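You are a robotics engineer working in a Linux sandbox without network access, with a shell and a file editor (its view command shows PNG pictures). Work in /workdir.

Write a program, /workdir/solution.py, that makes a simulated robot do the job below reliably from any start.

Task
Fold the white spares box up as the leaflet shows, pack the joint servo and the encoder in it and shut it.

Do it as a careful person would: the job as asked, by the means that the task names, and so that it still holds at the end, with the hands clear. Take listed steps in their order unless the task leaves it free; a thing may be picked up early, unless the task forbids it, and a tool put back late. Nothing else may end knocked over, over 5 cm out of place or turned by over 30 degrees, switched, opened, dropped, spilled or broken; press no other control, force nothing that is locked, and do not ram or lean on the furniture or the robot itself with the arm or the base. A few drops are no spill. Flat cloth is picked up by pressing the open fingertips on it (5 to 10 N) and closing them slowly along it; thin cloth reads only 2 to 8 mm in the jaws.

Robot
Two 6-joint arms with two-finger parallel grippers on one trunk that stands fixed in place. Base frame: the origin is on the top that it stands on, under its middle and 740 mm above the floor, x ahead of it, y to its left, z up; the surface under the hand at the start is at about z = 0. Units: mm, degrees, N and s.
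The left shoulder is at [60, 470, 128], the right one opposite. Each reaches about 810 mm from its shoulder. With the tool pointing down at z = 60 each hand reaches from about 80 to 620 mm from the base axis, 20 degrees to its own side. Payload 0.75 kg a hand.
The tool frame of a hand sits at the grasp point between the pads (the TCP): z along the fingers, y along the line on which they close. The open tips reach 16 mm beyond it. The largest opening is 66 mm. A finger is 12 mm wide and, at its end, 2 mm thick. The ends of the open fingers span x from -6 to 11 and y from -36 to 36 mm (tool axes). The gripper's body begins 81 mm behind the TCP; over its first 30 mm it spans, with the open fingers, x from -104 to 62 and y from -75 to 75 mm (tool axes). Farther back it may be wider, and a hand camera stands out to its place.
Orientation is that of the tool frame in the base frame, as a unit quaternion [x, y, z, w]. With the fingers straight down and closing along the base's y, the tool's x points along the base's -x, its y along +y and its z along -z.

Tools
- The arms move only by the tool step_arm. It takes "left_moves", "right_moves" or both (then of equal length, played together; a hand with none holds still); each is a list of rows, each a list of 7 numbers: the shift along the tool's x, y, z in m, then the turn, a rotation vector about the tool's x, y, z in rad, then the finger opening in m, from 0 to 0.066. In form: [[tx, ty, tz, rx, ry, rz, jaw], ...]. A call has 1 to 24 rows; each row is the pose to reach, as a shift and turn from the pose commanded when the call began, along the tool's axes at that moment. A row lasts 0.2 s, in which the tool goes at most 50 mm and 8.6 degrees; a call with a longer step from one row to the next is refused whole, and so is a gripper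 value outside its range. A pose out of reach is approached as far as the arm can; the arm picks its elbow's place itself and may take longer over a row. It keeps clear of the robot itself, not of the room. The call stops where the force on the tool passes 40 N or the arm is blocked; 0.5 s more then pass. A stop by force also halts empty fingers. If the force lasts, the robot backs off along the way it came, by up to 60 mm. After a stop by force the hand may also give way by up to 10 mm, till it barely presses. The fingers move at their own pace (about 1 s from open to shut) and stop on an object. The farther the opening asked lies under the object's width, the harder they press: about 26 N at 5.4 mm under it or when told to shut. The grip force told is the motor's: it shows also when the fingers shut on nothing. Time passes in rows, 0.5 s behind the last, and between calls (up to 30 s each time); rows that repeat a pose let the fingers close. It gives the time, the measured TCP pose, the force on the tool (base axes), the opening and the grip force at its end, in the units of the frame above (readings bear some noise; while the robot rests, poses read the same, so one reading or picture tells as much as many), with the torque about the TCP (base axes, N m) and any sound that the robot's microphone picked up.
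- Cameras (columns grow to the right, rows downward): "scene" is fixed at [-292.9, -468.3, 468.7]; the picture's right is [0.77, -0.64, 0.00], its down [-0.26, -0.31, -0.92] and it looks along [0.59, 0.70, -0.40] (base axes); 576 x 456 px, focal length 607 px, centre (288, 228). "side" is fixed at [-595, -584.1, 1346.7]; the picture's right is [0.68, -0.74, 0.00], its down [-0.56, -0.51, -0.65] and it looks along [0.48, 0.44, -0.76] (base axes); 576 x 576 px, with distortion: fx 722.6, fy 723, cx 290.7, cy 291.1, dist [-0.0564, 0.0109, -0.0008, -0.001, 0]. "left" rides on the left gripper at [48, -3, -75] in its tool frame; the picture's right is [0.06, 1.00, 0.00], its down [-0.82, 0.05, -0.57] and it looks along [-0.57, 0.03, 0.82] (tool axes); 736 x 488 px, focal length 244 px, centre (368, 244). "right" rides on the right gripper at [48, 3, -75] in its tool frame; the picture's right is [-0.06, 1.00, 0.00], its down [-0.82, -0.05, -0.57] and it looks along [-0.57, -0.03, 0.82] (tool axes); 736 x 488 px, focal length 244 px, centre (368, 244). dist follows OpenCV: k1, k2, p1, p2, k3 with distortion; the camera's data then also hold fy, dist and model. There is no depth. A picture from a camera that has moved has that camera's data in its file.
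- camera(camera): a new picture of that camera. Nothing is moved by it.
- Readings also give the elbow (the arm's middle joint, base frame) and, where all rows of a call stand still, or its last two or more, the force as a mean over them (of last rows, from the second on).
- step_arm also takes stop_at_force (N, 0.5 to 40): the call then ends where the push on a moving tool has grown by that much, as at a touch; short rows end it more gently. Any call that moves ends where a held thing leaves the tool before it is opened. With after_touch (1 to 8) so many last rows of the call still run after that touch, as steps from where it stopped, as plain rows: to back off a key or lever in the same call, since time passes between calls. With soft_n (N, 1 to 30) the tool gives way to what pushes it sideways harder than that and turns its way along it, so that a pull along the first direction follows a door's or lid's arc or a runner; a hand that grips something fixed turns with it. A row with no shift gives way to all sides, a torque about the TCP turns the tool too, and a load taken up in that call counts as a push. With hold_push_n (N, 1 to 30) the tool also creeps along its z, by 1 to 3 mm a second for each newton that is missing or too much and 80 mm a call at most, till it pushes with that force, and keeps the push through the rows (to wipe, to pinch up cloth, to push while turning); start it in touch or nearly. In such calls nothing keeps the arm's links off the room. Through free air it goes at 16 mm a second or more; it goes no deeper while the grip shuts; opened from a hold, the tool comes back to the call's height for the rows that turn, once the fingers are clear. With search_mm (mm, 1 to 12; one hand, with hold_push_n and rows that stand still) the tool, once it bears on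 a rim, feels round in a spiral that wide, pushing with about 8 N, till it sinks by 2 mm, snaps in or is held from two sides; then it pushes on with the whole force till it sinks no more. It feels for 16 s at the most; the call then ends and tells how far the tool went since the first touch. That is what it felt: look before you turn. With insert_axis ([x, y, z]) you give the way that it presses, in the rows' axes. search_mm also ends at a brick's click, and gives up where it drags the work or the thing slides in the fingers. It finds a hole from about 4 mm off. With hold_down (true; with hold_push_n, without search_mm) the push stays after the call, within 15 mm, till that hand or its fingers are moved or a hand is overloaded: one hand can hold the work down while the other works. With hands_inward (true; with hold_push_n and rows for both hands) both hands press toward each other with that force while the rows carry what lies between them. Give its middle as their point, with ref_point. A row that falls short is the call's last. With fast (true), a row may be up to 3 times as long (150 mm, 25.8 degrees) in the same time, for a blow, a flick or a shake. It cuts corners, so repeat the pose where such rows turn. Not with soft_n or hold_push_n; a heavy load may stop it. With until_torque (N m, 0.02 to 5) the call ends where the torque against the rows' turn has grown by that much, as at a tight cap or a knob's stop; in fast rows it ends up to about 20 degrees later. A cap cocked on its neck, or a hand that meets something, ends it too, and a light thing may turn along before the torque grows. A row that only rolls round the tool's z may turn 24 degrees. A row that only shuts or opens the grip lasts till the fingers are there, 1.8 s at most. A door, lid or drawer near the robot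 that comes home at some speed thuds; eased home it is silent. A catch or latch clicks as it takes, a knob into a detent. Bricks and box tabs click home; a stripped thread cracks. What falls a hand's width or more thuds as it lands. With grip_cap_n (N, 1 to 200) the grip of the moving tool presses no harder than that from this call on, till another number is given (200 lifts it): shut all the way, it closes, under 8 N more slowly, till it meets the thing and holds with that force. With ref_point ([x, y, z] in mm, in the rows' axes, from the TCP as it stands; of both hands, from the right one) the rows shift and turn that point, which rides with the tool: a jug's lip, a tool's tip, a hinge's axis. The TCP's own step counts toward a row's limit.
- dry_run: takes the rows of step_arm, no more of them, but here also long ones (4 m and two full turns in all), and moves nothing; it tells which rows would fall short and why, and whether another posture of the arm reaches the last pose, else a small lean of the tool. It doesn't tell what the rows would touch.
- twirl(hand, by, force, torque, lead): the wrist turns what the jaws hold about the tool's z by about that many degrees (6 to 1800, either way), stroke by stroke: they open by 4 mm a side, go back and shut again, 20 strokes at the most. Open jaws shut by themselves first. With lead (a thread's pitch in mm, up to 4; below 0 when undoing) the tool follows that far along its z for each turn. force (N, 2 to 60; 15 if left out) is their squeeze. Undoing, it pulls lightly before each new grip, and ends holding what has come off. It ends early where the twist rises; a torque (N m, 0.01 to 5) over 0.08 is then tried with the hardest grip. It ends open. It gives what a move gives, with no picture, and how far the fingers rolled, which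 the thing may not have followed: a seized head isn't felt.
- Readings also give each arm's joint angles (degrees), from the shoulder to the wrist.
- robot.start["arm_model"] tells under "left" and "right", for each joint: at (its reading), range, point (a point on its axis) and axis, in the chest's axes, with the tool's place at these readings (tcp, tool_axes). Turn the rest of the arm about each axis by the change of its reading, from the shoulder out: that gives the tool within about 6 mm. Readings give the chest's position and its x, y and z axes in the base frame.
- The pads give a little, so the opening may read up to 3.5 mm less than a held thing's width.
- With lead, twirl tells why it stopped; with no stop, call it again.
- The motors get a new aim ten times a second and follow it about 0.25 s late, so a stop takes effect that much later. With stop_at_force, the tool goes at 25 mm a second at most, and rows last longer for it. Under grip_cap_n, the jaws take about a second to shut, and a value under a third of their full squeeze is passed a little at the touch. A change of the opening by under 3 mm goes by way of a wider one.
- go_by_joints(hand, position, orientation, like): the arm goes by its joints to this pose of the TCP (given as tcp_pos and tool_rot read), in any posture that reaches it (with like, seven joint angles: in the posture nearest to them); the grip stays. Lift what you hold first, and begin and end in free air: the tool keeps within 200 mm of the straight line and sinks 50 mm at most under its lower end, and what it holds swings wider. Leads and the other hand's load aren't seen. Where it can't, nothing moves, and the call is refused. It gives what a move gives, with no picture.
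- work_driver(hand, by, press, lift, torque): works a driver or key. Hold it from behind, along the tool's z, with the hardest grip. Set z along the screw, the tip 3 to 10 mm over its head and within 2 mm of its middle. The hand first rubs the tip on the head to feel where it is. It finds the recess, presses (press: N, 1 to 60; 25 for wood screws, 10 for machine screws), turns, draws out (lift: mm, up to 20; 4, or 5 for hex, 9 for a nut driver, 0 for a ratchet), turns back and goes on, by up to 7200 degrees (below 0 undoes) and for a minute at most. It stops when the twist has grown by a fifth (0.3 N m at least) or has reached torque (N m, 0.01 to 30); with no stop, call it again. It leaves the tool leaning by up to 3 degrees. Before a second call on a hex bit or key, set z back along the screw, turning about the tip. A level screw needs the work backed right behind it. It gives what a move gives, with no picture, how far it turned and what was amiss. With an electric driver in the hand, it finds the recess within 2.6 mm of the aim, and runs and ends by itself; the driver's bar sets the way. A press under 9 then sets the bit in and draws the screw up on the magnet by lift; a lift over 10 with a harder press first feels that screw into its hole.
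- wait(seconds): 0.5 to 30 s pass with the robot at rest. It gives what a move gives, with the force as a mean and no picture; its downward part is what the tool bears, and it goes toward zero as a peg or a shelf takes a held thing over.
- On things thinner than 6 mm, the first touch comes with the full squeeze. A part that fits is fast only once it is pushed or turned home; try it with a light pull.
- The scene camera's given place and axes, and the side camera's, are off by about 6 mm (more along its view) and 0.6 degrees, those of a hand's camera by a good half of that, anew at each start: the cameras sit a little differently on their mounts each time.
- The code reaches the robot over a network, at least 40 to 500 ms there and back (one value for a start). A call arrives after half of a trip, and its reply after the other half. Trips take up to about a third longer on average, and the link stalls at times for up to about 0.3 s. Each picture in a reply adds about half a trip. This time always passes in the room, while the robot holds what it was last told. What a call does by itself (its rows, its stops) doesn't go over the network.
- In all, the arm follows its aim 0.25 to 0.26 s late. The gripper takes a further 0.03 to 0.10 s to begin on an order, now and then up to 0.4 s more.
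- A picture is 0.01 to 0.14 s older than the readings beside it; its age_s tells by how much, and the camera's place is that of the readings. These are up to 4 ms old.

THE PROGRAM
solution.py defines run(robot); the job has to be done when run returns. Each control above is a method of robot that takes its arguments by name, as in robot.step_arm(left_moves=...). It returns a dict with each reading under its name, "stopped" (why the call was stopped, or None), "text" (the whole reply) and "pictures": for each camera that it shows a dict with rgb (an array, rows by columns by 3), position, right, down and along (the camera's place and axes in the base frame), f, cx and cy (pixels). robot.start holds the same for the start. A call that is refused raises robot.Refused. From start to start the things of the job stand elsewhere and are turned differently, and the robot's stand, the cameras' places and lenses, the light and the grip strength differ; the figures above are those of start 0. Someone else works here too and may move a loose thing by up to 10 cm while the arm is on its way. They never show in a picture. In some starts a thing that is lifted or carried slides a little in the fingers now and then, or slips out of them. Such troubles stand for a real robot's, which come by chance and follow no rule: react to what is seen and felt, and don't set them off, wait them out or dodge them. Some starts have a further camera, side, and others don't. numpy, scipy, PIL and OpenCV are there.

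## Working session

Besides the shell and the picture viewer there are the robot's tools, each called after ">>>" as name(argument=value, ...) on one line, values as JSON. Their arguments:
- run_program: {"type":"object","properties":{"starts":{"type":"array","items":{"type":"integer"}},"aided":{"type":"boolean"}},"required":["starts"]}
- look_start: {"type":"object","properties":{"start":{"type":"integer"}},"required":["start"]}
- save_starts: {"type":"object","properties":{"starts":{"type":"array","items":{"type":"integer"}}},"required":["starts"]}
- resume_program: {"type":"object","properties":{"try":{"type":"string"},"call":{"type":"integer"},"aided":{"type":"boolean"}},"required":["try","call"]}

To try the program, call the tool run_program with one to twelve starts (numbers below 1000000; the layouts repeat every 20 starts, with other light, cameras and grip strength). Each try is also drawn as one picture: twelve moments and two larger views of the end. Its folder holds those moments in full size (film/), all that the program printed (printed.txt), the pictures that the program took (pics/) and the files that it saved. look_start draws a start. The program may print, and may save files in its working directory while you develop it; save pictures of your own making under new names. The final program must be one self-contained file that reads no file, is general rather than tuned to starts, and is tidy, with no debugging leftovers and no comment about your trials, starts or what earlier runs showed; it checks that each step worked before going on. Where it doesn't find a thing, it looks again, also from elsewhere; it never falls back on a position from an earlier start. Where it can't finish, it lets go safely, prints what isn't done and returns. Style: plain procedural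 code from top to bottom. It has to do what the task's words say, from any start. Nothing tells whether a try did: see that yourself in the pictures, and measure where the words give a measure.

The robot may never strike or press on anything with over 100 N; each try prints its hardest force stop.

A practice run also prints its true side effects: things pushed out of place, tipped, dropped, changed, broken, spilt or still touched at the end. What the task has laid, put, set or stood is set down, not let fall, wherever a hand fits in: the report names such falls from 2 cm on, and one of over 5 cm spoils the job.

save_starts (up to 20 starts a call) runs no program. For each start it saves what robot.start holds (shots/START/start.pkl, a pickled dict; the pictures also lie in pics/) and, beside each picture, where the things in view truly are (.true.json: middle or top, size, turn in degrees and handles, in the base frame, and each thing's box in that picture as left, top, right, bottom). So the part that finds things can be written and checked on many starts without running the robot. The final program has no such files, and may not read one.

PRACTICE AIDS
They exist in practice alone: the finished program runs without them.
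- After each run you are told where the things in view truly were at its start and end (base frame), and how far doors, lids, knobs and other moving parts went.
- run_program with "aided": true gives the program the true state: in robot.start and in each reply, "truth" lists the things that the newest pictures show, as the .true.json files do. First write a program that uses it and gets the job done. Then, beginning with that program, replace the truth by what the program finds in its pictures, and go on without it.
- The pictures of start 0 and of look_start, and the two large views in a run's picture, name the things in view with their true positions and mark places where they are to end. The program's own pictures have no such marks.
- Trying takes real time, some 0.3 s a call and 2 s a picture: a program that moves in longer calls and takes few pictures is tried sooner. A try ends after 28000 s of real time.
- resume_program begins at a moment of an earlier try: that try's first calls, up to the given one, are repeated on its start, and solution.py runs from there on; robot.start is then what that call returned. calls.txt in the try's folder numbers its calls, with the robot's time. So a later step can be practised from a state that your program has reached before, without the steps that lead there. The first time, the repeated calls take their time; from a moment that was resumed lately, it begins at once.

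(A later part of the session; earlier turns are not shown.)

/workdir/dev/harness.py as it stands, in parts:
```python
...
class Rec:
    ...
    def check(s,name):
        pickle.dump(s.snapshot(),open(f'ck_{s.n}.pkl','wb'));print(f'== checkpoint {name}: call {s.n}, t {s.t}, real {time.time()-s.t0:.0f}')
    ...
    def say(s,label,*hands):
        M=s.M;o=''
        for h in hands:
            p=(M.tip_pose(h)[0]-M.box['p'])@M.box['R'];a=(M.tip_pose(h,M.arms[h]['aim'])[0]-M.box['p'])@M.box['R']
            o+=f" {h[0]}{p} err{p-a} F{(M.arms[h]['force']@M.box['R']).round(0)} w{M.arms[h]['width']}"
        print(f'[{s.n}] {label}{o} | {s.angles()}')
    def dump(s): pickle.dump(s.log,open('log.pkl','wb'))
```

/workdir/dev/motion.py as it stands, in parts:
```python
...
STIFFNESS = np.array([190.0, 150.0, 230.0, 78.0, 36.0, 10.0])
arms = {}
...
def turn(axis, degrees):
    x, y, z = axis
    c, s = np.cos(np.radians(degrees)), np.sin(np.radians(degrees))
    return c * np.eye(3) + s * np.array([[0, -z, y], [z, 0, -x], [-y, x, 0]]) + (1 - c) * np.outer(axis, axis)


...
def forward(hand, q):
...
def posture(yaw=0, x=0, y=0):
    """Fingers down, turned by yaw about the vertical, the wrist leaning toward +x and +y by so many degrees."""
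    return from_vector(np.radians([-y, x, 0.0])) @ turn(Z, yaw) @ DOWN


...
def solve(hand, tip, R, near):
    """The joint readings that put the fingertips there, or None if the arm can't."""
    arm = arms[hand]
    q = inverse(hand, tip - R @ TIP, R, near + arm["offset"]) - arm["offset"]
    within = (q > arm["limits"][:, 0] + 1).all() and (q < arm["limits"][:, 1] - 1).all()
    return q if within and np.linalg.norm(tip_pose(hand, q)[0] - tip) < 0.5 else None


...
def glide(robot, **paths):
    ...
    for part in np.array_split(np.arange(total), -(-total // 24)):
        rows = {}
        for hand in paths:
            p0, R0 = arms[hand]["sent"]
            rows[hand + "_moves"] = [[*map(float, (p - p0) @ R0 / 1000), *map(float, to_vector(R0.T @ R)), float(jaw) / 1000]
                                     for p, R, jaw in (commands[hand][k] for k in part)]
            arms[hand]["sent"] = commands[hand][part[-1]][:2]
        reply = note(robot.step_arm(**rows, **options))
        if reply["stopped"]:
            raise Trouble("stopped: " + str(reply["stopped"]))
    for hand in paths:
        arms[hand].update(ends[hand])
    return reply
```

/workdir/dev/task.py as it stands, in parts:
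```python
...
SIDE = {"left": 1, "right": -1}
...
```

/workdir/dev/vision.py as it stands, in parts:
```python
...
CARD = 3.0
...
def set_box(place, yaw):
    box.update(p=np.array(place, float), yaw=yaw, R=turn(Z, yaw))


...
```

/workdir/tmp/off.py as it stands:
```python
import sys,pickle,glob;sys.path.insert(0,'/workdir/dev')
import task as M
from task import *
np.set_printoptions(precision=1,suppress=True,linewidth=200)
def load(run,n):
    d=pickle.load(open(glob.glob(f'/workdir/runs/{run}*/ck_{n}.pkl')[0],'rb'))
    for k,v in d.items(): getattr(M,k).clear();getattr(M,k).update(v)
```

>>> resume_program(try="007_start11", call=44, aided=true)

```text
start 11: the program ran to its end; ended at 136 s after 13 calls; force stops 0; side effects: spares box is still touched; picture: runs/014_start11/film.png
truly, at the start (base frame, mm): white spares box middle [225.0, 24.0, 2.0], turned 18.0 degrees; joint servo middle [158.0, -214.0, 10.0], turned -31.0 degrees; white spares box inside top [225.0, 25.0, 3.0], turned 18.0 degrees; encoder middle [461.0, -129.0, 10.0], turned -26.0 degrees; white spares box right side middle [322.0, 55.0, 2.0], turned to -0.0 degrees (shut 90.0, open 0.0); white spares box right front ear middle [354.0, -48.0, 2.0], turned to -0.0 degrees (shut 90.0, open 0.0); white spares box right back ear middle [289.0, 155.0, 2.0], turned to 0.0 degrees (shut 90.0, open 0.0); white spares box front wall middle [258.0, -77.0, 2.0], turned to -0.0 degrees (shut 90.0, open 0.0); white spares box wall top middle [266.0, -104.0, 2.0], turned to -0.0 degrees (shut 90.0, open 0.0); white spares box back wall middle [193.0, 125.0, 2.0], turned to -0.0 degrees (shut 90.0, open 0.0); white spares box inner wall middle [275.0, -130.0, 2.0],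 turned to 0.0 degrees (shut 90.0, open 0.0); leaflet middle [607.0, 26.0, 133.0], turned -90.0 degrees; red patch lead middle [317.0, -291.0, 3.0]; white spares box left side middle [129.0, -7.0, 2.0], turned to -0.0 degrees (shut 90.0, open 0.0); white spares box right lid wing middle [248.0, 252.0, 2.0], turned to 0.0 degrees (shut 90.0, open 0.0); white spares box left front ear middle [162.0, -109.0, 2.0], turned to -0.0 degrees (shut 90.0, open 0.0)
truly, at the end (base frame, mm): white spares box middle [209.0, 43.0, 2.0], turned 5.0 degrees; joint servo middle [158.0, -214.0, 10.0], turned -31.0 degrees; white spares box inside top [208.0, 44.0, 3.0], turned 5.0 degrees; encoder middle [461.0, -129.0, 10.0], turned -26.0 degrees; white spares box right side middle [308.0, 51.0, 10.0], turned to 21.2 degrees (shut 90.0, open 0.0); white spares box right front ear middle [317.0, -56.0, 10.0], turned to 0.0 degrees (shut 90.0, open 0.0); white spares box right back ear middle [298.0, 156.0, 10.0], turned to 0.2 degrees (shut 90.0, open 0.0); white spares box front wall middle [218.0, -63.0, 2.0], turned to 0.1 degrees (shut 90.0, open 0.0); white spares box back wall middle [199.0, 148.0, 2.0], turned to 0.1 degrees (shut 90.0, open 0.0); white spares box wall top middle [220.0, -91.0, 2.0], turned to 0.2 degrees (shut 90.0, open 0.0); white spares box inner wall middle [223.0, -119.0, 2.0], turned to 0.0 degrees (shut 90.0, open 0.0); white spares box left side middle [108.0, 34.0, 2.0], turned to 0.1 degrees (shut 90.0, open 0.0); white spares box left front ear middle [117.0, -73.0, 2.0], turned to 0.0 degrees (shut 90.0, open 0.0); white spares box right lid wing middle [281.0, 260.0, 2.0], turned to 0.6 degrees (shut 90.0, open 0.0); white spares box left back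 ear middle [99.0, 139.0, 2.0], turned to 0.1 degrees (shut 90.0, open 0.0); white spares box lid middle [191.0, 249.0, 2.0], turned to -0.1 degrees (shut 90.0, open 0.0)
truly, parts that move: white spares box right side turns from 90 (shut) to 0 (open) degrees: -0 at the start, -0 to 48.9 on the way, 21.2 at the end; white spares box right front ear turns from 90 (shut) to 0 (open) degrees: -0 at the start, -0 to 0.1 on the way, 0 at the end; white spares box right back ear turns from 90 (shut) to 0 (open) degrees: 0 at the start, 0 to 0.2 on the way, 0.2 at the end; white spares box front wall turns from 90 (shut) to 0 (open) degrees: -0 at the start, -0 to 0.1 on the way, 0.1 at the end; white spares box wall top turns from 90 (shut) to 0 (open) degrees: -0 at the start, -0 to 0.2 on the way, 0.2 at the end; white spares box back wall turns from 90 (shut) to 0 (open) degrees: -0 at the start, -0.1 to 0.1 on the way, 0.1 at the end; white spares box inner wall turns from 90 (shut) to 0 (open) degrees: 0 at the start, 0 to 0 on the way, 0 at the end; white spares box left side turns from 90 (shut) to 0 (open) degrees: -0 at the start, -0 to 0.1 on the way, 0.1 at the end
[45] near l[96.4  1.4  8.8] err[-0.6  1.4 -1.5] F[-3.  8. -2.] w65.9 | box[211, 42, 2],5,t0
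[46] down l[96.8 -0.5  2.5] err[-0.1 -0.5  2.2] F[-5.  8.  5.] w65.9 | box[211, 42, 2],5,t0
[47] shut l[97.1 -0.7  2. ] err[ 2.1 -0.7  1.6] F[ 3. -3.  6.] w53.0 | box[210, 43, 2],5,t0
0.1
[48] press l[97.2 -0.6  2. ] err[ 2.3 -0.6  1.6] F[ 1.  2. 21.] w53.0 | box[210, 43, 2],5,t0
[49] cap l[97.4 -0.6  2. ] err[ 2.5 -0.6  1.6] F[ 2.  2. 20.] w52.2 | box[211, 43, 2],5,t0
9.3
== checkpoint pinched: call 49, t 100.0, real 26
[50] a10 l[97.1 -0.4  5.5] err[ 2.6 -0.4  0.7] F[ 6. -7. 22.] w52.0 | box[210, 43, 2],5,t0 RS=9
[51] a30 l[94.3  0.5 12.9] err[2.5 0.5 0.1] F[ 1.  2. 17.] w51.0 | box[210, 43, 2],5,t0 RS=26
[52] a45 l[94.   0.7 17. ] err[ 5.9  0.7 -1. ] F[ 3.  1. 17.] w45.4 | box[209, 43, 2],5,t0 RS=37
[53] a60 l[90.5  0.9 20.9] err[ 7.4  0.9 -1.1] F[ 4.  1. 20.] w45.4 | box[209, 43, 2],5,t0 RS=49
== checkpoint lifted: call 54, t 107.6, real 44
[55] open l[91.7 -1.  26.9] err[ 4.9 -1.   1. ] F[ 2. -0. 18.] w62.7 | box[209, 43, 2],5,t0 RS=21
[56] waited | box[209, 43, 2],5,t0 RS=21
[57] waited | box[209, 43, 2],5,t0 RS=21
== checkpoint released: call 57, t 136.3, real 90
```

```bash
cd /workdir
cat > solution.py <<'E'
import sys; sys.path.insert(0,'/workdir/dev')
import task as M
from task import *
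from harness import Rec
def run(robot):
    robot=Rec(robot,M); robot.load('014',57)
    def RL(l): return posture(-90,l,0)
    def L(l,w,jaw,sp=60,push=12,xn=66): return at(xn,0,2,RL(l),jaw,sp,offset=-w/2,push=(0,0,-push))
    for cyc in range(2):
        glide(robot,left=[L(1,66,66)]); robot.say('back','left')
        glide(robot,left=[L(1,54-8*cyc,0)]*3,grip_cap_n=14); robot.say('shut','left')
        w=arms['left']['width']
        if w<20: break
        glide(robot,left=[L(-20,w+2,0)]); robot.say('rot20','left')
        w=arms['left']['width']
        if w<20: break
        glide(robot,left=[L(-40,w,0)]); robot.say('rot40','left')
        w=arms['left']['width']
        if w<20: break
        glide(robot,left=[L(-40,66,66)]*2); robot.say('open','left')
    robot.check('cycles')
    robot.dump()
E
```

```text
(no output)
```

>>> resume_program(try="014_start11", call=57, aided=true)

```text
start 11: the program ran to its end; ended at 154 s after 10 calls; force stops 0; side effects: spares box is still touched; picture: runs/015_start11/film.png
truly, at the start (base frame, mm): white spares box middle [225.0, 24.0, 2.0], turned 18.0 degrees; joint servo middle [158.0, -214.0, 10.0], turned -31.0 degrees; white spares box inside top [225.0, 25.0, 3.0], turned 18.0 degrees; encoder middle [461.0, -129.0, 10.0], turned -26.0 degrees; white spares box right side middle [322.0, 55.0, 2.0], turned to -0.0 degrees (shut 90.0, open 0.0); white spares box right front ear middle [354.0, -48.0, 2.0], turned to -0.0 degrees (shut 90.0, open 0.0); white spares box right back ear middle [289.0, 155.0, 2.0], turned to 0.0 degrees (shut 90.0, open 0.0); white spares box front wall middle [258.0, -77.0, 2.0], turned to -0.0 degrees (shut 90.0, open 0.0); white spares box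 wall top middle [266.0, -104.0, 2.0], turned to -0.0 degrees (shut 90.0, open 0.0); white spares box back wall middle [193.0, 125.0, 2.0], turned to -0.0 degrees (shut 90.0, open 0.0); white spares box inner wall middle [275.0, -130.0, 2.0], turned to 0.0 degrees (shut 90.0, open 0.0); leaflet middle [607.0, 26.0, 133.0], turned -90.0 degrees; red patch lead middle [317.0, -291.0, 3.0]; white spares box left side middle [129.0, -7.0, 2.0], turned to -0.0 degrees (shut 90.0, open 0.0); white spares box right lid wing middle [248.0, 252.0, 2.0], turned to 0.0 degrees (shut 90.0, open 0.0); white spares box left front ear middle [162.0, -109.0, 2.0], turned to -0.0 degrees (shut 90.0, open 0.0)
truly, at the end (base frame, mm): white spares box middle [204.0, 44.0, 2.0], turned 5.0 degrees; joint servo middle [158.0, -214.0, 10.0], turned -31.0 degrees; white spares box inside top [204.0, 46.0, 3.0], turned 5.0 degrees; encoder middle [461.0, -129.0, 10.0], turned -26.0 degrees; white spares box right side middle [300.0, 53.0, 15.0], turned to 34.5 degrees (shut 90.0, open 0.0); white spares box right front ear middle [310.0, -54.0, 15.0], turned to 0.0 degrees (shut 90.0, open 0.0); white spares box right back ear middle [291.0, 158.0, 15.0], turned to 0.2 degrees (shut 90.0, open 0.0); white spares box front wall middle [214.0, -62.0, 2.0], turned to 0.1 degrees (shut 90.0, open 0.0); white spares box back wall middle [194.0, 150.0, 2.0], turned to 0.1 degrees (shut 90.0, open 0.0); white spares box wall top middle [216.0, -89.0, 2.0], turned to 0.2 degrees (shut 90.0, open 0.0); white spares box inner wall middle [219.0, -117.0, 2.0], turned to 0.0 degrees (shut 90.0, open 0.0); white spares box left side middle [103.0, 35.0, 2.0], turned to 0.1 degrees (shut 90.0, open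 0.0); white spares box right lid wing middle [275.0, 262.0, 2.0], turned to 0.6 degrees (shut 90.0, open 0.0); white spares box left front ear middle [113.0, -72.0, 2.0], turned to 0.1 degrees (shut 90.0, open 0.0); white spares box left back ear middle [94.0, 140.0, 2.0], turned to 0.1 degrees (shut 90.0, open 0.0); red patch lead middle [317.0, -291.0, 3.0]
truly, parts that move: white spares box right side turns from 90 (shut) to 0 (open) degrees: -0 at the start, -0 to 70.6 on the way, 34.5 at the end; white spares box right front ear turns from 90 (shut) to 0 (open) degrees: -0 at the start, -0 to 0.1 on the way, 0 at the end; white spares box right back ear turns from 90 (shut) to 0 (open) degrees: 0 at the start, 0 to 0.2 on the way, 0.2 at the end; white spares box front wall turns from 90 (shut) to 0 (open) degrees: -0 at the start, -0 to 0.1 on the way, 0.1 at the end; white spares box wall top turns from 90 (shut) to 0 (open) degrees: -0 at the start, -0 to 0.2 on the way, 0.2 at the end; white spares box back wall turns from 90 (shut) to 0 (open) degrees: -0 at the start, -0.1 to 0.1 on the way, 0.1 at the end; white spares box inner wall turns from 90 (shut) to 0 (open) degrees: 0 at the start, 0 to 0 on the way, 0 at the end; white spares box left side turns from 90 (shut) to 0 (open) degrees: -0 at the start, -0 to 0.1 on the way, 0.1 at the end
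[58] back l[100.9  -0.6   2.6] err[ 1.9 -0.6  1.2] F[ 1. -0. 14.] w65.2 | box[206, 44, 2],5,t0 RS=21
[59] shut l[92.4 -0.6  2.9] err[-0.6 -0.6  1.4] F[-3.  6. 15.] w42.8 | box[206, 44, 2],5,t0 RS=22
[60] rot20 l[90.4  0.2 11. ] err[3.3 0.2 1.4] F[ 3. -2. 16.] w41.9 | box[205, 44, 2],5,t0 RS=43
[61] rot40 l[85.9 -0.1 17.9] err[ 3.9 -0.1  2.4] F[ 1.  3. 19.] w41.6 | box[205, 44, 2],5,t0 RS=63
[62] open l[94.  -0.4 24.6] err[ 2.7 -0.4  1.4] F[ 0.  4. 16.] w63.1 | box[205, 44, 2],5,t0 RS=30
[63] back l[102.   -0.5   2.5] err[ 3.  -0.5  1.1] F[ 3. -0. 17.] w65.2 | box[205, 44, 2],5,t0 RS=28
[64] shut l[89.5 -0.3  3.2] err[ 0.5 -0.3  1.6] F[-2.  3. 17.] w39.9 | box[204, 44, 2],5,t0 RS=29
[65] rot20 l[87.5 -0.3 10.8] err[ 1.9 -0.3  1.6] F[ 1.  1. 15.] w39.0 | box[204, 44, 2],5,t0 RS=50
[66] rot40 l[83.4 -0.6 16.6] err[ 2.5 -0.6  2.1] F[ 0.  3. 20.] w38.5 | box[204, 44, 2],5,t0 RS=71
[67] open l[92.8 -0.8 24.4] err[ 1.5 -0.8  1.1] F[-1.  7. 18.] w63.7 | box[204, 44, 2],5,t0 RS=34
== checkpoint cycles: call 67, t 154.4, real 41
```

```bash
cd /workdir; cat > solution.py <<'E'
import sys; sys.path.insert(0,'/workdir/dev')
import task as M
from task import *
from harness import Rec
def run(robot):
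    robot=Rec(robot,M); robot.load('015',67)
    def RL(l): return posture(-90,l,0)
    def L(l,w,jaw,sp=60,push=12,xn=63): return at(xn,0,2,RL(l),jaw,sp,offset=-w/2,push=(0,0,-push))
    glide(robot,left=[L(2,66,66)]); robot.say('back','left')
    glide(robot,left=[L(2,44,0)]*3,grip_cap_n=200); robot.say('shut','left')
    w=arms['left']['width']
    for l in (-10,-20,-40):
        glide(robot,left=[L(l,w+2,0)]); robot.say('rot','left')
        w=arms['left']['width']
    robot.wait(seconds=20); robot.say('waited','left')
    glide(robot,left=[L(-40,66,66)]*2); robot.say('open','left')
    robot.check('cycles')
    robot.dump()
E
```

```text
(no output)
```

>>> resume_program(try="015_start11", call=67, aided=true)

```text
start 11: the program ran to its end; ended at 186 s after 7 calls; force stops 0; side effects: spares box is still touched; picture: runs/016_start11/film.png
truly, at the start (base frame, mm): white spares box middle [225.0, 24.0, 2.0], turned 18.0 degrees; joint servo middle [158.0, -214.0, 10.0], turned -31.0 degrees; white spares box inside top [225.0, 25.0, 3.0], turned 18.0 degrees; encoder middle [461.0, -129.0, 10.0], turned -26.0 degrees; white spares box right side middle [322.0, 55.0, 2.0], turned to -0.0 degrees (shut 90.0, open 0.0); white spares box right front ear middle [354.0, -48.0, 2.0], turned to -0.0 degrees (shut 90.0, open 0.0); white spares box right back ear middle [289.0, 155.0, 2.0], turned to 0.0 degrees (shut 90.0, open 0.0); white spares box front wall middle [258.0, -77.0, 2.0], turned to -0.0 degrees (shut 90.0, open 0.0); white spares box wall top middle [266.0, -104.0, 2.0], turned to -0.0 degrees (shut 90.0, open 0.0); white spares box back wall middle [193.0, 125.0, 2.0], turned to -0.0 degrees (shut 90.0, open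 0.0); white spares box inner wall middle [275.0, -130.0, 2.0], turned to 0.0 degrees (shut 90.0, open 0.0); leaflet middle [607.0, 26.0, 133.0], turned -90.0 degrees; red patch lead middle [317.0, -291.0, 3.0]; white spares box left side middle [129.0, -7.0, 2.0], turned to -0.0 degrees (shut 90.0, open 0.0); white spares box right lid wing middle [248.0, 252.0, 2.0], turned to 0.0 degrees (shut 90.0, open 0.0); white spares box left front ear middle [162.0, -109.0, 2.0], turned to -0.0 degrees (shut 90.0, open 0.0)
truly, at the end (base frame, mm): white spares box middle [205.0, 46.0, 2.0], turned 5.0 degrees; joint servo middle [158.0, -214.0, 10.0], turned -31.0 degrees; white spares box inside top [205.0, 47.0, 3.0], turned 5.0 degrees; encoder middle [461.0, -129.0, 10.0], turned -26.0 degrees; white spares box right side middle [288.0, 53.0, 25.0], turned to 72.9 degrees (shut 90.0, open 0.0); white spares box right front ear middle [298.0, -54.0, 25.0], turned to 0.0 degrees (shut 90.0, open 0.0); white spares box right back ear middle [278.0, 158.0, 25.0], turned to 0.1 degrees (shut 90.0, open 0.0); white spares box front wall middle [214.0, -60.0, 2.0], turned to 0.2 degrees (shut 90.0, open 0.0); white spares box back wall middle [195.0, 152.0, 2.0], turned to 0.1 degrees (shut 90.0, open 0.0); white spares box wall top middle [217.0, -88.0, 2.0], turned to 0.1 degrees (shut 90.0, open 0.0); white spares box inner wall middle [219.0, -115.0, 2.0], turned to -0.0 degrees (shut 90.0, open 0.0); white spares box left side middle [104.0, 37.0, 2.0], turned to 0.5 degrees (shut 90.0, open 0.0); white spares box left front ear middle [114.0, -70.0, 2.0], turned to 0.2 degrees (shut 90.0, open 0.0); white spares box right lid wing middle [276.0, 263.0, 2.0], turned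 to 0.6 degrees (shut 90.0, open 0.0); white spares box left back ear middle [95.0, 142.0, 2.0], turned to 0.2 degrees (shut 90.0, open 0.0); red patch lead middle [317.0, -291.0, 3.0]
truly, parts that move: white spares box right side turns from 90 (shut) to 0 (open) degrees: -0 at the start, -0 to 123.3 on the way, 72.9 at the end; white spares box right front ear turns from 90 (shut) to 0 (open) degrees: -0 at the start, -0 to -0 on the way, 0 at the end; white spares box right back ear turns from 90 (shut) to 0 (open) degrees: 0 at the start, 0 to 0.2 on the way, 0.1 at the end; white spares box front wall turns from 90 (shut) to 0 (open) degrees: -0 at the start, -0 to 0.4 on the way, 0.2 at the end; white spares box wall top turns from 90 (shut) to 0 (open) degrees: -0 at the start, -0 to 0.2 on the way, 0.1 at the end; white spares box back wall turns from 90 (shut) to 0 (open) degrees: -0 at the start, -0 to 0.1 on the way, 0.1 at the end; white spares box inner wall turns from 90 (shut) to 0 (open) degrees: 0 at the start, 0 to 0 on the way, -0 at the end; white spares box left side turns from 90 (shut) to 0 (open) degrees: -0 at the start, -0 to 0.5 on the way, 0.5 at the end
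[68] back l[100.6  -0.7   2. ] err[ 4.6 -0.7  1.2] F[ 5. -3. 16.] w64.9 | box[204, 44, 2],5,t0 RS=33
[69] shut l[77.9 -1.8  3. ] err[-7.1 -1.8  1.8] F[-9.  8. 17.] w2.7 | box[213, 46, 2],5,t0 RS=82
[70] rot l[71.7  1.2  3.3] err[6.4 1.2 0.9] F[ 4.  0. 15.] w2.3 | box[207, 47, 2],6,t0 RS=96
[71] rot l[70.3  2.2  3.8] err[5.3 2.2 1.1] F[ 5. -4. 18.] w2.3 | box[205, 47, 2],6,t0 RS=104
[72] rot l[69.6  1.4  4.2] err[4.9 1.4 0.8] F[ 2. 11. 19.] w2.4 | box[205, 47, 2],6,t0 RS=122
[73] waited l[69.6  1.4  4.2] err[4.9 1.4 0.8] F[ 2. 11. 19.] w2.4 | box[205, 46, 2],5,t0 RS=123
[74] open l[91.8 -0.3 24.4] err[ 3.6 -0.3  1.2] F[ 1.  0. 16.] w63.5 | box[205, 46, 2],5,t0 RS=73
== checkpoint cycles: call 74, t 186.2, real 63
```

```bash
cd /workdir
cat >> dev/harness.py <<'E'
    def true_pose(s):
        T={t['name'].replace('white spares box ',''):t for t in s.truth}
        b=T['white spares box'];ys=[]
        for n,off in(('right side',-90),('left side',90),('front wall',180),('back wall',0)):
            if n in T: ys.append((np.degrees(np.arctan2(T[n]['axis'][1],T[n]['axis'][0]))-off+180)%360-180)
        yaw=np.mean(ys+[b['yaw']]);R=s.M.turn(s.M.Z,yaw)
        ps=[np.array(b['centre'])+R@[0,1.5,0]]
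        for n,c in(('right side',(76.5,-1.5)),('left side',(-76.5,-1.5)),('front wall',(0,-83.1)),('back wall',(0,80.1))):
            if n in T: ps.append(np.array(T[n]['pivot'])-R@[*c,0])
        return np.mean(ps,0)*[1,1,0],yaw
    def sync(s):
        M=s.M;p,yaw=s.true_pose()
        if 'gauge' not in M.state: M.state['gauge']=(M.box['p']-p,M.box['yaw']-yaw)
        g=M.state['gauge'];M.set_box(p+g[0],yaw+g[1])
    def ang(s,name): return [t['now'] for t in s.truth if t['name']=='white spares box '+name][0]
E
cat >> dev/task.py <<'E'


def crease_pose(hand, crease, outward):
    """Poses of a hand whose one fingertip stands on the card inside a crease while the other works the panel."""
    u = np.array([*outward, 0.0])
    flip = SIDE[hand] * u[0] + u[1]
    upright = np.c_[np.cross(flip * u, -Z), flip * u, -Z]

    def pose(inside, lean, span, jaw, press=0, z=CARD - 1, speed=60):
        return at(*(crease - inside * u[:2]), z, turn(np.cross(u, Z), lean) @ upright, jaw, speed, -flip * span / 2, (0, 0, -press))
    return pose


def break_crease(robot, hand, crease, outward, width, lean=50):
    pose = crease_pose(hand, np.array(crease), outward)
    inside = min(61.5 - width, 16)
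    span = inside + width
    glide(robot, **{hand: [pose(inside, -3, span + 4.5, span + 4.5, z=70, speed=200), pose(inside, -3, span + 4.5, span + 4.5, z=12)]})
    glide(robot, grip_cap_n=200, **{hand: [pose(inside, -3, span + 4.5, span + 4.5, speed=30), pose(inside, -3, span + 4.5, span + 4.5, 4)]
                                     + [pose(inside, -3, span, span - 8, 4)] * 2 + [pose(inside, -3, span, span - 8, 17)]})
    robot.say('pinch', hand)
    glide(robot, grip_cap_n=10, **{hand: [pose(inside, -3, span, 0, 17), pose(inside, lean, span - 7, 0, 17)]})
    robot.say('lifted', hand)
    glide(robot, **{hand: [pose(inside, lean, 66, 66, 17)] * 2 + [pose(inside, lean, 66, 66, 0, z=8), pose(inside, 0, 66, 66, 0, z=8)]})
    robot.say('rest', hand)


def fold_over(robot, hand, crease, outward, width, rest, lean, gap):
    pose = crease_pose(hand, np.array(crease), outward)
    reach, rise = width * np.cos(np.radians(rest)), width * np.sin(np.radians(rest))
    inside = min(62 - reach, width)
    glide(robot, **{hand: [pose(inside, 0, 66, 66, z=8), pose(inside, 0, 66, 66, speed=30), pose(inside, 0, 66, 66, 20)]})
    legs = []
    for a in np.linspace(0, lean, 6):
        s = min(rise + inside * np.sin(np.radians(a)), 0.8 * width)
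        w = np.sqrt(width ** 2 - s ** 2) + inside * np.cos(np.radians(a))
        legs.append(pose(inside, a, w, w, 20))
    glide(robot, grip_cap_n=200, **{hand: legs})
    robot.say('turned', hand)
    glide(robot, **{hand: [pose(inside, lean, j, j, 20) for j in np.linspace(w, gap, int((w - gap) / 4))[1:]]})
    robot.say('shut', hand)
    glide(robot, **{hand: [pose(inside, lean, j, j, 20) for j in np.linspace(gap, 66, 6)[1:]] + [pose(inside, lean, 66, 66, z=8), pose(inside, 0, 66, 66, z=8)]})
    robot.say('rest', hand)
E
cat > solution.py <<'E'
import sys; sys.path.insert(0,'/workdir/dev')
import task as M
from task import *
from harness import Rec
def run(robot):
    robot=Rec(robot,M); robot.load('007',44); robot.sync()
    for name,c,u,w,lean,gap in (('right side',(76.5,0),(1,0),48.9,48,10),('right lid wing',(72,215),(1,0),40.5,48,10)):
        break_crease(robot,'left',c,u,w); robot.sync()
        fold_over(robot,'left',c,u,w,robot.ang(name),lean,gap); robot.sync()
        robot.check(name)
        if name=='right side':
            fold_over(robot,'left',c,u,w,robot.ang(name),30,18); robot.sync()
        glide(robot,left=[at(*c,100,posture(-90),66)])
        robot.check(name)
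    robot.dump()
E
```

```text
(no output)
```

>>> resume_program(try="007_start11", call=44, aided=true)

```text
start 11: the program crashed; ended at 106 s after 5 calls; force stops 1, the hardest at 40 N; side effects: spares box is still touched; picture: runs/017_start11/film.png
truly, at the start (base frame, mm): white spares box middle [225.0, 24.0, 2.0], turned 18.0 degrees; joint servo middle [158.0, -214.0, 10.0], turned -31.0 degrees; white spares box inside top [225.0, 25.0, 3.0], turned 18.0 degrees; encoder middle [461.0, -129.0, 10.0], turned -26.0 degrees; white spares box right side middle [322.0, 55.0, 2.0], turned to -0.0 degrees (shut 90.0, open 0.0); white spares box right front ear middle [354.0, -48.0, 2.0], turned to -0.0 degrees (shut 90.0, open 0.0); white spares box right back ear middle [289.0, 155.0, 2.0], turned to 0.0 degrees (shut 90.0, open 0.0); white spares box front wall middle [258.0, -77.0, 2.0], turned to -0.0 degrees (shut 90.0, open 0.0); white spares box wall top middle [266.0, -104.0, 2.0], turned to -0.0 degrees (shut 90.0, open 0.0); white spares box back wall middle [193.0, 125.0, 2.0], turned to -0.0 degrees (shut 90.0, open 0.0); white spares box inner wall middle [275.0, -130.0, 2.0], turned to 0.0 degrees (shut 90.0, open 0.0); leaflet middle [607.0, 26.0, 133.0], turned -90.0 degrees; red patch lead middle [317.0, -291.0, 3.0]; white spares box left side middle [129.0, -7.0, 2.0], turned to -0.0 degrees (shut 90.0, open 0.0); white spares box right lid wing middle [248.0, 252.0, 2.0], turned to 0.0 degrees (shut 90.0, open 0.0); white spares box left front ear middle [162.0, -109.0, 2.0], turned to -0.0 degrees (shut 90.0, open 0.0)
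truly, at the end (base frame, mm): white spares box middle [208.0, 41.0, 2.0], turned 6.0 degrees; joint servo middle [158.0, -214.0, 10.0], turned -31.0 degrees; white spares box inside top [208.0, 43.0, 3.0], turned 6.0 degrees; encoder middle [461.0, -129.0, 10.0], turned -26.0 degrees; white spares box right side middle [307.0, 51.0, 11.0], turned to 22.9 degrees (shut 90.0, open 0.0); white spares box right front ear middle [317.0, -56.0, 11.0], turned to 0.1 degrees (shut 90.0, open 0.0); white spares box right back ear middle [296.0, 156.0, 11.0], turned to 0.2 degrees (shut 90.0, open 0.0); white spares box front wall middle [218.0, -65.0, 2.0], turned to 0.1 degrees (shut 90.0, open 0.0); white spares box back wall middle [197.0, 147.0, 2.0], turned to 0.1 degrees (shut 90.0, open 0.0); white spares box wall top middle [221.0, -92.0, 2.0], turned to 0.2 degrees (shut 90.0, open 0.0); white spares box inner wall middle [224.0, -120.0, 2.0], turned to 0.0 degrees (shut 90.0, open 0.0); white spares box left side middle [107.0, 31.0, 2.0], turned to 0.1 degrees (shut 90.0, open 0.0); white spares box right lid wing middle [278.0, 260.0, 2.0], turned to 0.7 degrees (shut 90.0, open 0.0); white spares box left front ear middle [118.0, -76.0, 2.0], turned to 0.1 degrees (shut 90.0, open 0.0); white spares box left back ear middle [97.0, 136.0, 2.0], turned to 0.1 degrees (shut 90.0, open 0.0); red patch lead middle [317.0, -291.0, 3.0]
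truly, parts that move: white spares box right side turns from 90 (shut) to 0 (open) degrees: -0 at the start, -0 to 52.3 on the way, 22.9 at the end; white spares box right front ear turns from 90 (shut) to 0 (open) degrees: -0 at the start, -0 to 0.1 on the way, 0.1 at the end; white spares box right back ear turns from 90 (shut) to 0 (open) degrees: 0 at the start, 0 to 0.2 on the way, 0.2 at the end; white spares box front wall turns from 90 (shut) to 0 (open) degrees: -0 at the start, -0 to 0.1 on the way, 0.1 at the end; white spares box wall top turns from 90 (shut) to 0 (open) degrees: -0 at the start, -0 to 0.2 on the way, 0.2 at the end; white spares box back wall turns from 90 (shut) to 0 (open) degrees: -0 at the start, -0.1 to 0.2 on the way, 0.1 at the end; white spares box inner wall turns from 90 (shut) to 0 (open) degrees: 0 at the start, 0 to 0 on the way, 0 at the end; white spares box left side turns from 90 (shut) to 0 (open) degrees: -0 at the start, -0 to 0.1 on the way, 0.1 at the end
[46] pinch l[99.9  0.6  2.1] err[5.3 0.6 1.7] F[ 3.  0. 23.] w53.2 | box[213, 42, 2],5,t0
[47] lifted l[90.2  1.5 22. ] err[ 8.8  1.5 -0.9] F[ 6.  2. 23.] w45.4 | box[210, 42, 2],6,t0 RS=52
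[48] rest l[95.6 -0.   8.3] err[-1.3 -0.   0.3] F[-1.  3. -1.] w65.3 | box[208, 41, 2],6,t0 RS=23
Traceback (most recent call last):
  File "solution.py", line 9, in run
    fold_over(robot,'left',c,u,w,robot.ang(name),lean,gap); robot.sync()
    ~~~~~~~~~^^^^^^^^^^^^^^^^^^^^^^^^^^^^^^^^^^^^^^^^^^^^^
  File "/workdir/dev/task.py", line 97, in fold_over
    glide(robot, **{hand: [pose(inside, 0, 66, 66, z=8), pose(inside, 0, 66, 66, speed=30), pose(inside, 0, 66, 66, 20)]})
    ~~~~~^^^^^^^^^^^^^^^^^^^^^^^^^^^^^^^^^^^^^^^^^^^^^^^^^^^^^^^^^^^^^^^^^^^^^^^^^^^^^^^^^^^^^^^^^^^^^^^^^^^^^^^^^^^^^^^^^
  File "/workdir/dev/motion.py", line 173, in glide
    raise Trouble("stopped: " + str(reply["stopped"]))
motion.Trouble: stopped: stopped in row 8 (left hand): the force on the tool passed its limit at 40 N (the readings are from after the stop); the commanded pose is now the measured one
```

```bash
cd /workdir; python - <<'E'
s=open('dev/motion.py').read()
s=s.replace('''        if reply["stopped"]:
''','''        if reply["stopped"]:
            for hand in paths:
                arms[hand].update(sent=arms[hand]["read"], aim=arms[hand]["q"], push=np.zeros(3))
''')
open('dev/motion.py','w').write(s)
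s=open('dev/task.py').read()
s=s.replace(', 17)',', 14)').replace(', 20)',', 14)').replace("pose(inside, lean, j, j, 20)","pose(inside, lean, j, j, 14)")
open('dev/task.py','w').write(s)
E
grep -n "14" dev/task.py
```

```text
85:                                     + [pose(inside, -3, span, span - 8, 4)] * 2 + [pose(inside, -3, span, span - 8, 14)]})
87:    glide(robot, grip_cap_n=10, **{hand: [pose(inside, -3, span, 0, 14), pose(inside, lean, span - 7, 0, 14)]})
89:    glide(robot, **{hand: [pose(inside, lean, 66, 66, 14)] * 2 + [pose(inside, lean, 66, 66, 0, z=8), pose(inside, 0, 66, 66, 0, z=8)]})
97:    glide(robot, **{hand: [pose(inside, 0, 66, 66, z=8), pose(inside, 0, 66, 66, speed=30), pose(inside, 0, 66, 66, 14)]})
102:        legs.append(pose(inside, a, w, w, 14))
105:    glide(robot, **{hand: [pose(inside, lean, j, j, 14) for j in np.linspace(w, gap, int((w - gap) / 4))[1:]]})
107:    glide(robot, **{hand: [pose(inside, lean, j, j, 14) for j in np.linspace(gap, 66, 6)[1:]] + [pose(inside, lean, 66, 66, z=8), pose(inside, 0, 66, 66, z=8)]})
```

>>> resume_program(try="007_start11", call=44, aided=true)

```text
start 11: the program crashed; ended at 109 s after 6 calls; force stops 0; side effects: none; picture: runs/018_start11/film.png
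truly, at the start (base frame, mm): white spares box middle [225.0, 24.0, 2.0], turned 18.0 degrees; joint servo middle [158.0, -214.0, 10.0], turned -31.0 degrees; white spares box inside top [225.0, 25.0, 3.0], turned 18.0 degrees; encoder middle [461.0, -129.0, 10.0], turned -26.0 degrees; white spares box right side middle [322.0, 55.0, 2.0], turned to -0.0 degrees (shut 90.0, open 0.0); white spares box right front ear middle [354.0, -48.0, 2.0], turned to -0.0 degrees (shut 90.0, open 0.0); white spares box right back ear middle [289.0, 155.0, 2.0], turned to 0.0 degrees (shut 90.0, open 0.0); white spares box front wall middle [258.0, -77.0, 2.0], turned to -0.0 degrees (shut 90.0, open 0.0); white spares box wall top middle [266.0, -104.0, 2.0], turned to -0.0 degrees (shut 90.0, open 0.0); white spares box back wall middle [193.0, 125.0, 2.0], turned to -0.0 degrees (shut 90.0, open 0.0); white spares box inner wall middle [275.0, -130.0, 2.0], turned to 0.0 degrees (shut 90.0, open 0.0); leaflet middle [607.0, 26.0, 133.0], turned -90.0 degrees; red patch lead middle [317.0, -291.0, 3.0]; white spares box left side middle [129.0, -7.0, 2.0], turned to -0.0 degrees (shut 90.0, open 0.0); white spares box right lid wing middle [248.0, 252.0, 2.0], turned to 0.0 degrees (shut 90.0, open 0.0); white spares box left front ear middle [162.0, -109.0, 2.0], turned to -0.0 degrees (shut 90.0, open 0.0)
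truly, at the end (base frame, mm): white spares box middle [204.0, 42.0, 2.0], turned 5.0 degrees; joint servo middle [158.0, -214.0, 10.0], turned -31.0 degrees; white spares box inside top [204.0, 44.0, 3.0], turned 5.0 degrees; encoder middle [461.0, -129.0, 10.0], turned -26.0 degrees; white spares box right side middle [303.0, 51.0, 12.0], turned to 24.3 degrees (shut 90.0, open 0.0); white spares box right back ear middle [293.0, 156.0, 12.0], turned to 0.2 degrees (shut 90.0, open 0.0); white spares box right front ear middle [313.0, -56.0, 12.0], turned to 0.0 degrees (shut 90.0, open 0.0); white spares box back wall middle [194.0, 148.0, 2.0], turned to 0.2 degrees (shut 90.0, open 0.0); white spares box front wall middle [214.0, -64.0, 2.0], turned to 0.7 degrees (shut 90.0, open 0.0); white spares box wall top middle [217.0, -92.0, 2.0], turned to 0.2 degrees (shut 90.0, open 0.0); white spares box inner wall middle [220.0, -119.0, 3.0], turned to -0.0 degrees (shut 90.0, open 0.0); white spares box left side middle [104.0, 32.0, 2.0], turned to 0.1 degrees (shut 90.0, open 0.0); white spares box left back ear middle [94.0, 138.0, 2.0], turned to 0.1 degrees (shut 90.0, open 0.0); white spares box left front ear middle [114.0, -75.0, 2.0], turned to -0.0 degrees (shut 90.0, open 0.0); white spares box right lid wing middle [275.0, 260.0, 2.0], turned to 0.7 degrees (shut 90.0, open 0.0); white spares box lid middle [185.0, 248.0, 2.0], turned to -0.3 degrees (shut 90.0, open 0.0)
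truly, parts that move: white spares box right side turns from 90 (shut) to 0 (open) degrees: -0 at the start, -0 to 52.3 on the way, 24.3 at the end; white spares box right front ear turns from 90 (shut) to 0 (open) degrees: -0 at the start, -0 to 0.1 on the way, 0 at the end; white spares box right back ear turns from 90 (shut) to 0 (open) degrees: 0 at the start, 0 to 0.2 on the way, 0.2 at the end; white spares box front wall turns from 90 (shut) to 0 (open) degrees: -0 at the start, -0 to 0.7 on the way, 0.7 at the end; white spares box wall top turns from 90 (shut) to 0 (open) degrees: -0 at the start, -0 to 0.2 on the way, 0.2 at the end; white spares box back wall turns from 90 (shut) to 0 (open) degrees: -0 at the start, -0.1 to 0.2 on the way, 0.2 at the end; white spares box inner wall turns from 90 (shut) to 0 (open) degrees: 0 at the start, 0 to 0 on the way, -0 at the end; white spares box left side turns from 90 (shut) to 0 (open) degrees: -0 at the start, -0 to 0.1 on the way, 0.1 at the end
[46] pinch l[99.4  0.4  2. ] err[4.8 0.4 1.6] F[ 2.  2. 19.] w53.8 | box[213, 42, 2],5,t0
[47] lifted l[89.6  1.5 22.1] err[ 8.2  1.5 -0.7] F[ 5. -1. 18.] w45.5 | box[210, 42, 2],5,t0 RS=52
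[48] rest l[96.9  0.4  8.5] err[-0.   0.4  0.5] F[-3.  6. -2.] w65.4 | box[209, 42, 2],6,t0 RS=23
Traceback (most recent call last):
  File "solution.py", line 9, in run
    fold_over(robot,'left',c,u,w,robot.ang(name),lean,gap); robot.sync()
    ~~~~~~~~~^^^^^^^^^^^^^^^^^^^^^^^^^^^^^^^^^^^^^^^^^^^^^
  File "/workdir/dev/task.py", line 103, in fold_over
    glide(robot, grip_cap_n=200, **{hand: legs})
    ~~~~~^^^^^^^^^^^^^^^^^^^^^^^^^^^^^^^^^^^^^^^
  File "/workdir/dev/motion.py", line 175, in glide
    raise Trouble("stopped: " + str(reply["stopped"]))
motion.Trouble: stopped: stopped in row 13 (left hand): the held thing left the tool; the commanded pose is now the measured one
```

```bash
cd /workdir; python - <<'E'
s=open('dev/task.py').read()
i=s.index('def break_crease')
s=s[:i]+'''def bend(robot, hand, crease, outward, width, rest, lean, gap=None, cap=7):
    pose = crease_pose(hand, np.array(crease), outward)
    reach, rise = width * np.cos(np.radians(rest)), width * np.sin(np.radians(rest))
    inside = min(61.5 - reach, width - 4)

    def span(a):
        s = min(rise + inside * np.sin(np.radians(a)), 0.85 * width)
        return np.sqrt(width ** 2 - s ** 2) + inside * np.cos(np.radians(a))

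    upright = -3 if rest == 0 else 0
    glide(robot, **{hand: [pose(inside, upright, 66, 66, z=10), pose(inside, upright, 66, 66, speed=30), pose(inside, upright, 66, 66, 3)]})
    if rest == 0:
        glide(robot, grip_cap_n=200, **{hand: [pose(inside, upright, span(0), span(0) - 4, 3)] * 2})
        robot.say('pinch', hand)
    w = span(0)
    legs = [pose(inside, upright, w, w - 10, 14)] * 2
    jaw = w - 10
    for a in np.linspace(0, lean, 8)[1:]:
        w = span(a)
        jaw = jaw if jaw < w - 6 else w - 10
        legs.append(pose(inside, a, w, jaw, 14))
    glide(robot, grip_cap_n=cap, **{hand: legs})
    robot.say(f'turned {inside:.0f} {w:.0f}', hand)
    if gap:
        glide(robot, grip_cap_n=15, **{hand: [pose(inside, lean, j, j, 14) for j in np.linspace(jaw, gap, int((jaw - gap) / 4) + 1)[1:]]})
        robot.say('shut', hand)
        w = gap
    glide(robot, **{hand: [pose(inside, lean, j, j, 14) for j in np.linspace(w, 66, int((66 - w) / 9) + 2)[1:]]
                    + [pose(inside, lean, 66, 66, z=8), pose(inside, 0, 66, 66, z=10)]})
    robot.say('rest', hand)
'''
open('dev/task.py','w').write(s)
E
cat > solution.py <<'E'
import sys; sys.path.insert(0,'/workdir/dev')
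import task as M
from task import *
from harness import Rec
def run(robot):
    robot=Rec(robot,M); robot.load('007',44); robot.sync()
    for name,c,u,w,gap in (('right side',(76.5,0),(1,0),48.9,10),('right lid wing',(72,215),(1,0),40.5,10)):
        glide(robot,left=[at(c[0]+20,c[1],90,posture(-90),66,200)])
        bend(robot,'left',c,u,w,0,52); robot.sync()
        bend(robot,'left',c,u,w,robot.ang(name),48); robot.sync()
        bend(robot,'left',c,u,w,robot.ang(name),45,gap); robot.sync()
        glide(robot,left=[at(*c,100,posture(-90),66)])
        robot.check(name)
    robot.dump()
E
```

```text
(no output)
```

>>> resume_program(try="007_start11", call=44, aided=true)

```text
start 11: the program crashed; ended at 161 s after 25 calls; force stops 1, the hardest at 45 N; side effects: spares box right dust is still touched; picture: runs/019_start11/film.png
truly, at the start (base frame, mm): white spares box middle [225.0, 24.0, 2.0], turned 18.0 degrees; joint servo middle [158.0, -214.0, 10.0], turned -31.0 degrees; white spares box inside top [225.0, 25.0, 3.0], turned 18.0 degrees; encoder middle [461.0, -129.0, 10.0], turned -26.0 degrees; white spares box right side middle [322.0, 55.0, 2.0], turned to -0.0 degrees (shut 90.0, open 0.0); white spares box right front ear middle [354.0, -48.0, 2.0], turned to -0.0 degrees (shut 90.0, open 0.0); white spares box right back ear middle [289.0, 155.0, 2.0], turned to 0.0 degrees (shut 90.0, open 0.0); white spares box front wall middle [258.0, -77.0, 2.0], turned to -0.0 degrees (shut 90.0, open 0.0); white spares box wall top middle [266.0, -104.0, 2.0], turned to -0.0 degrees (shut 90.0, open 0.0); white spares box back wall middle [193.0, 125.0, 2.0], turned to -0.0 degrees (shut 90.0, open 0.0); white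 spares box inner wall middle [275.0, -130.0, 2.0], turned to 0.0 degrees (shut 90.0, open 0.0); leaflet middle [607.0, 26.0, 133.0], turned -90.0 degrees; red patch lead middle [317.0, -291.0, 3.0]; white spares box left side middle [129.0, -7.0, 2.0], turned to -0.0 degrees (shut 90.0, open 0.0); white spares box right lid wing middle [248.0, 252.0, 2.0], turned to 0.0 degrees (shut 90.0, open 0.0); white spares box left front ear middle [162.0, -109.0, 2.0], turned to -0.0 degrees (shut 90.0, open 0.0)
truly, at the end (base frame, mm): white spares box middle [210.0, 38.0, 2.0], turned 5.0 degrees; joint servo middle [158.0, -214.0, 10.0], turned -31.0 degrees; white spares box inside top [210.0, 40.0, 3.0], turned 5.0 degrees; encoder middle [461.0, -129.0, 10.0], turned -26.0 degrees; white spares box right lid wing middle [248.0, 253.0, 12.0], turned to 147.2 degrees (shut 90.0, open 0.0); white spares box lid middle [192.0, 245.0, 2.0], turned to 0.1 degrees (shut 90.0, open 0.0); white spares box lid flap middle [184.0, 341.0, 2.0], turned to 0.3 degrees (shut 90.0, open 0.0); white spares box back wall middle [201.0, 144.0, 2.0], turned to -0.1 degrees (shut 90.0, open 0.0); white spares box left lid wing middle [101.0, 240.0, 2.0], turned to 0.2 degrees (shut 90.0, open 0.0); white spares box right back ear middle [301.0, 152.0, 2.0], turned to 0.2 degrees (shut 90.0, open 0.0); white spares box left back ear middle [100.0, 135.0, 2.0], turned to 0.1 degrees (shut 90.0, open 0.0); white spares box right side middle [311.0, 47.0, 2.0], turned to 0.5 degrees (shut 90.0, open 0.0); red patch lead middle [317.0, -291.0, 3.0]; red banana plug middle [297.0, -393.0, 6.0], turned -100.0 degrees; red banana plug middle [337.0, -393.0, 6.0], turned -100.0 degrees; white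 spares box left side middle [109.0, 29.0, 2.0], turned to 0.1 degrees (shut 90.0, open 0.0)
truly, parts that move: white spares box right side turns from 90 (shut) to 0 (open) degrees: -0 at the start, -0 to 1 on the way, 0.5 at the end; white spares box right front ear turns from 90 (shut) to 0 (open) degrees: -0 at the start, -0 to 0.1 on the way, 0 at the end; white spares box right back ear turns from 90 (shut) to 0 (open) degrees: 0 at the start, 0 to 0.2 on the way, 0.2 at the end; white spares box front wall turns from 90 (shut) to 0 (open) degrees: -0 at the start, -0 to 0.1 on the way, 0.1 at the end; white spares box wall top turns from 90 (shut) to 0 (open) degrees: -0 at the start, -0 to 0.2 on the way, 0.2 at the end; white spares box back wall turns from 90 (shut) to 0 (open) degrees: -0 at the start, -0.2 to 0.1 on the way, -0.1 at the end; white spares box inner wall turns from 90 (shut) to 0 (open) degrees: 0 at the start, 0 to 0 on the way, 0 at the end; white spares box left side turns from 90 (shut) to 0 (open) degrees: -0 at the start, -0 to 0.1 on the way, 0.1 at the end
 RS=1
[49] rest l[96.3  0.4  9.1] err[-0.6  0.4 -0.9] F[-1.  3. -1.] w66.2 | box[208, 43, 2],5,t0 RS=1
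[51] turned 13 56 l[80.1 -1.  20.5] err[-2.6 -1.  -2.4] F[-2.  4. 20.] w43.5 | box[208, 42, 2],5,t0
[52] rest l[96.4  1.1  9.4] err[-0.5  1.1 -0.6] F[-2.  3. -1.] w65.7 | box[208, 42, 2],5,t0
[54] turned 13 57 l[82.6 -0.8 21.5] err[-1.4 -0.8 -0.6] F[-3.  6. 21.] w49.6 | box[209, 41, 2],5,t0
[55] shut l[69.  -1.4  6.4] err[ 1.5 -1.4  0.8] F[-2.  3. 22.] w6.5 | box[211, 40, 2],5,t0
[56] rest l[96.   0.9  9.2] err[-0.9  0.9 -0.8] F[-3.  6. -2.] w65.8 | box[210, 42, 2],5,t0
== checkpoint right side: call 57, t 126.1, real 49
[60] pinch l[ 83.6 215.3   1.7] err[1.9 0.3 1.3] F[3. 1. 8.] w58.2 | box[210, 42, 2],5,t0
[61] turned 21 50 l[ 69.5 215.5  21.9] err[3.2 0.5 0.3] F[ 9.  9. 28.] w45.2 | box[210, 42, 2],5,t0 RW=74
[62] rest l[ 83.7 214.8   8.9] err[-0.3 -0.2 -1.1] F[-2.  1. -2.] w66.0 | box[208, 41, 2],5,t0 RW=36
[64] turned 29 40 l[ 54.6 214.2  13.9] err[-2.4 -0.8 -3.1] F[-7.  9. 28.] w27.3 | box[209, 40, 2],5,t0 RW=121
[65] rest l[ 75.4 214.5   9.7] err[-1.1 -0.5 -0.3] F[-0. -1.  0.] w66.2 | box[209, 40, 2],5,t0 RW=62
[67] turned 36 47 l[ 50.5 213.7  15.5] err[-1.6 -1.3 -3.1] F[-0.  6. 23.] w34.6 | box[210, 39, 2],5,t0 RW=120
[68] shut l[ 41.4 213.5   6.3] err[ 2.4 -1.5  0.8] F[ 6.  8. 31.] w7.3 | box[211, 39, 2],5,t0 RW=168
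Traceback (most recent call last):
  File "solution.py", line 11, in run
    bend(robot,'left',c,u,w,robot.ang(name),45,gap); robot.sync()
    ~~~~^^^^^^^^^^^^^^^^^^^^^^^^^^^^^^^^^^^^^^^^^^^
  File "/workdir/dev/task.py", line 106, in bend
    glide(robot, **{hand: [pose(inside, lean, j, j, 14) for j in np.linspace(w, 66, int((66 - w) / 9) + 2)[1:]]
    ~~~~~^^^^^^^^^^^^^^^^^^^^^^^^^^^^^^^^^^^^^^^^^^^^^^^^^^^^^^^^^^^^^^^^^^^^^^^^^^^^^^^^^^^^^^^^^^^^^^^^^^^^^^
  File "/workdir/dev/motion.py", line 175, in glide
    raise Trouble("stopped: " + str(reply["stopped"]))
motion.Trouble: stopped: stopped in row 2 (left hand): the force on the tool passed its limit at 45 N (the readings are from after the stop); the commanded pose is now the measured one
```

```bash
cd /workdir; head -8 runs/019*/printed.txt; python - <<'E'
import sys;sys.path.insert(0,'tmp')
from off import *
load('019',57)
import motion
for c in((76.5,0),(72,215),(-72,215)):
  for lean in (0,45):
    pose=crease_pose('left',np.array(c),(np.sign(c[0]),0))
    p,R=pose(20,lean,30,30)[:2]
    q=solve('left',p,R,arms['left']['q'])
    P,Q,axes,pts=forward('left',q)
    J=np.c_[np.cross(axes,P-pts)/1000,axes].T
    fr=np.radians([0.17,1.0,0.52,0.14,0.21,0.15])*STIFFNESS
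    W=np.linalg.inv(J.T)*fr
    print(c,lean,q,np.linalg.norm(W[:3],axis=0),W[2])
E
```

```text
[47] pinch l[96.5 -0.3  2.1] err[ 1.9 -0.3  1.7] F[ 4. -5.  6.] w57.8 | box[211, 42, 2],5,t0
[48] turned 13 56 l[83.2 -0.2 21.4] err[ 2.2 -0.2 -2.5] F[ 1.  1. 20.] w43.6 | box[209, 43, 2],4,t0 RS=1
[49] rest l[96.3  0.4  9.1] err[-0.6  0.4 -0.9] F[-1.  3. -1.] w66.2 | box[208, 43, 2],5,t0 RS=1
[51] turned 13 56 l[80.1 -1.  20.5] err[-2.6 -1.  -2.4] F[-2.  4. 20.] w43.5 | box[208, 42, 2],5,t0
[52] rest l[96.4  1.1  9.4] err[-0.5  1.1 -0.6] F[-2.  3. -1.] w65.7 | box[208, 42, 2],5,t0
[54] turned 13 57 l[82.6 -0.8 21.5] err[-1.4 -0.8 -0.6] F[-3.  6. 21.] w49.6 | box[209, 41, 2],5,t0
[55] shut l[69.  -1.4  6.4] err[ 1.5 -1.4  0.8] F[-2.  3. 22.] w6.5 | box[211, 40, 2],5,t0
[56] rest l[96.   0.9  9.2] err[-0.9  0.9 -0.8] F[-3.  6. -2.] w65.8 | box[210, 42, 2],5,t0
(76.5, 0) 0 [ 60.7  32.5  83.7   1.8  66.1 -22.8] [ 1.2  9.  11.7  0.   0.5  0.1] [-0.  -4.  -2.1 -0.   0.3  0. ]
(76.5, 0) 45 [ 79.6  31.5  97.4 -52.   62.8  27.8] [ 1.3  8.6 10.1  0.3  0.3  0.1] [ 0.  -5.4 -0.8  0.2  0.2 -0.1]
(72, 215) 0 [ 44.3   3.2 130.3   1.7  48.7 -39.1] [1.9 9.8 8.  0.  0.5 0.1] [-0.  -6.7 -2.3 -0.   0.5  0. ]
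(72, 215) 45 [ 76.2   3.  146.7 -66.9  50.6  48.8] [ 2.5 12.2  7.4  0.9  0.4  0.2] [  0.  -10.5  -1.2   0.7   0.2  -0.1]
(-72, 215) 0 [ 70.6  -7.  142.9   1.8  46.4 -12.9] [ 2.4 11.5  7.6  0.1  0.6  0.1] [-0.  -8.2 -2.7 -0.   0.6  0. ]
(-72, 215) 45 [ 41.1  13.7 129.4  34.   76.2 -61.9] [1.8 9.7 8.  0.4 0.4 0.1] [-0.  -7.8 -1.  -0.1  0.4  0.1]
```

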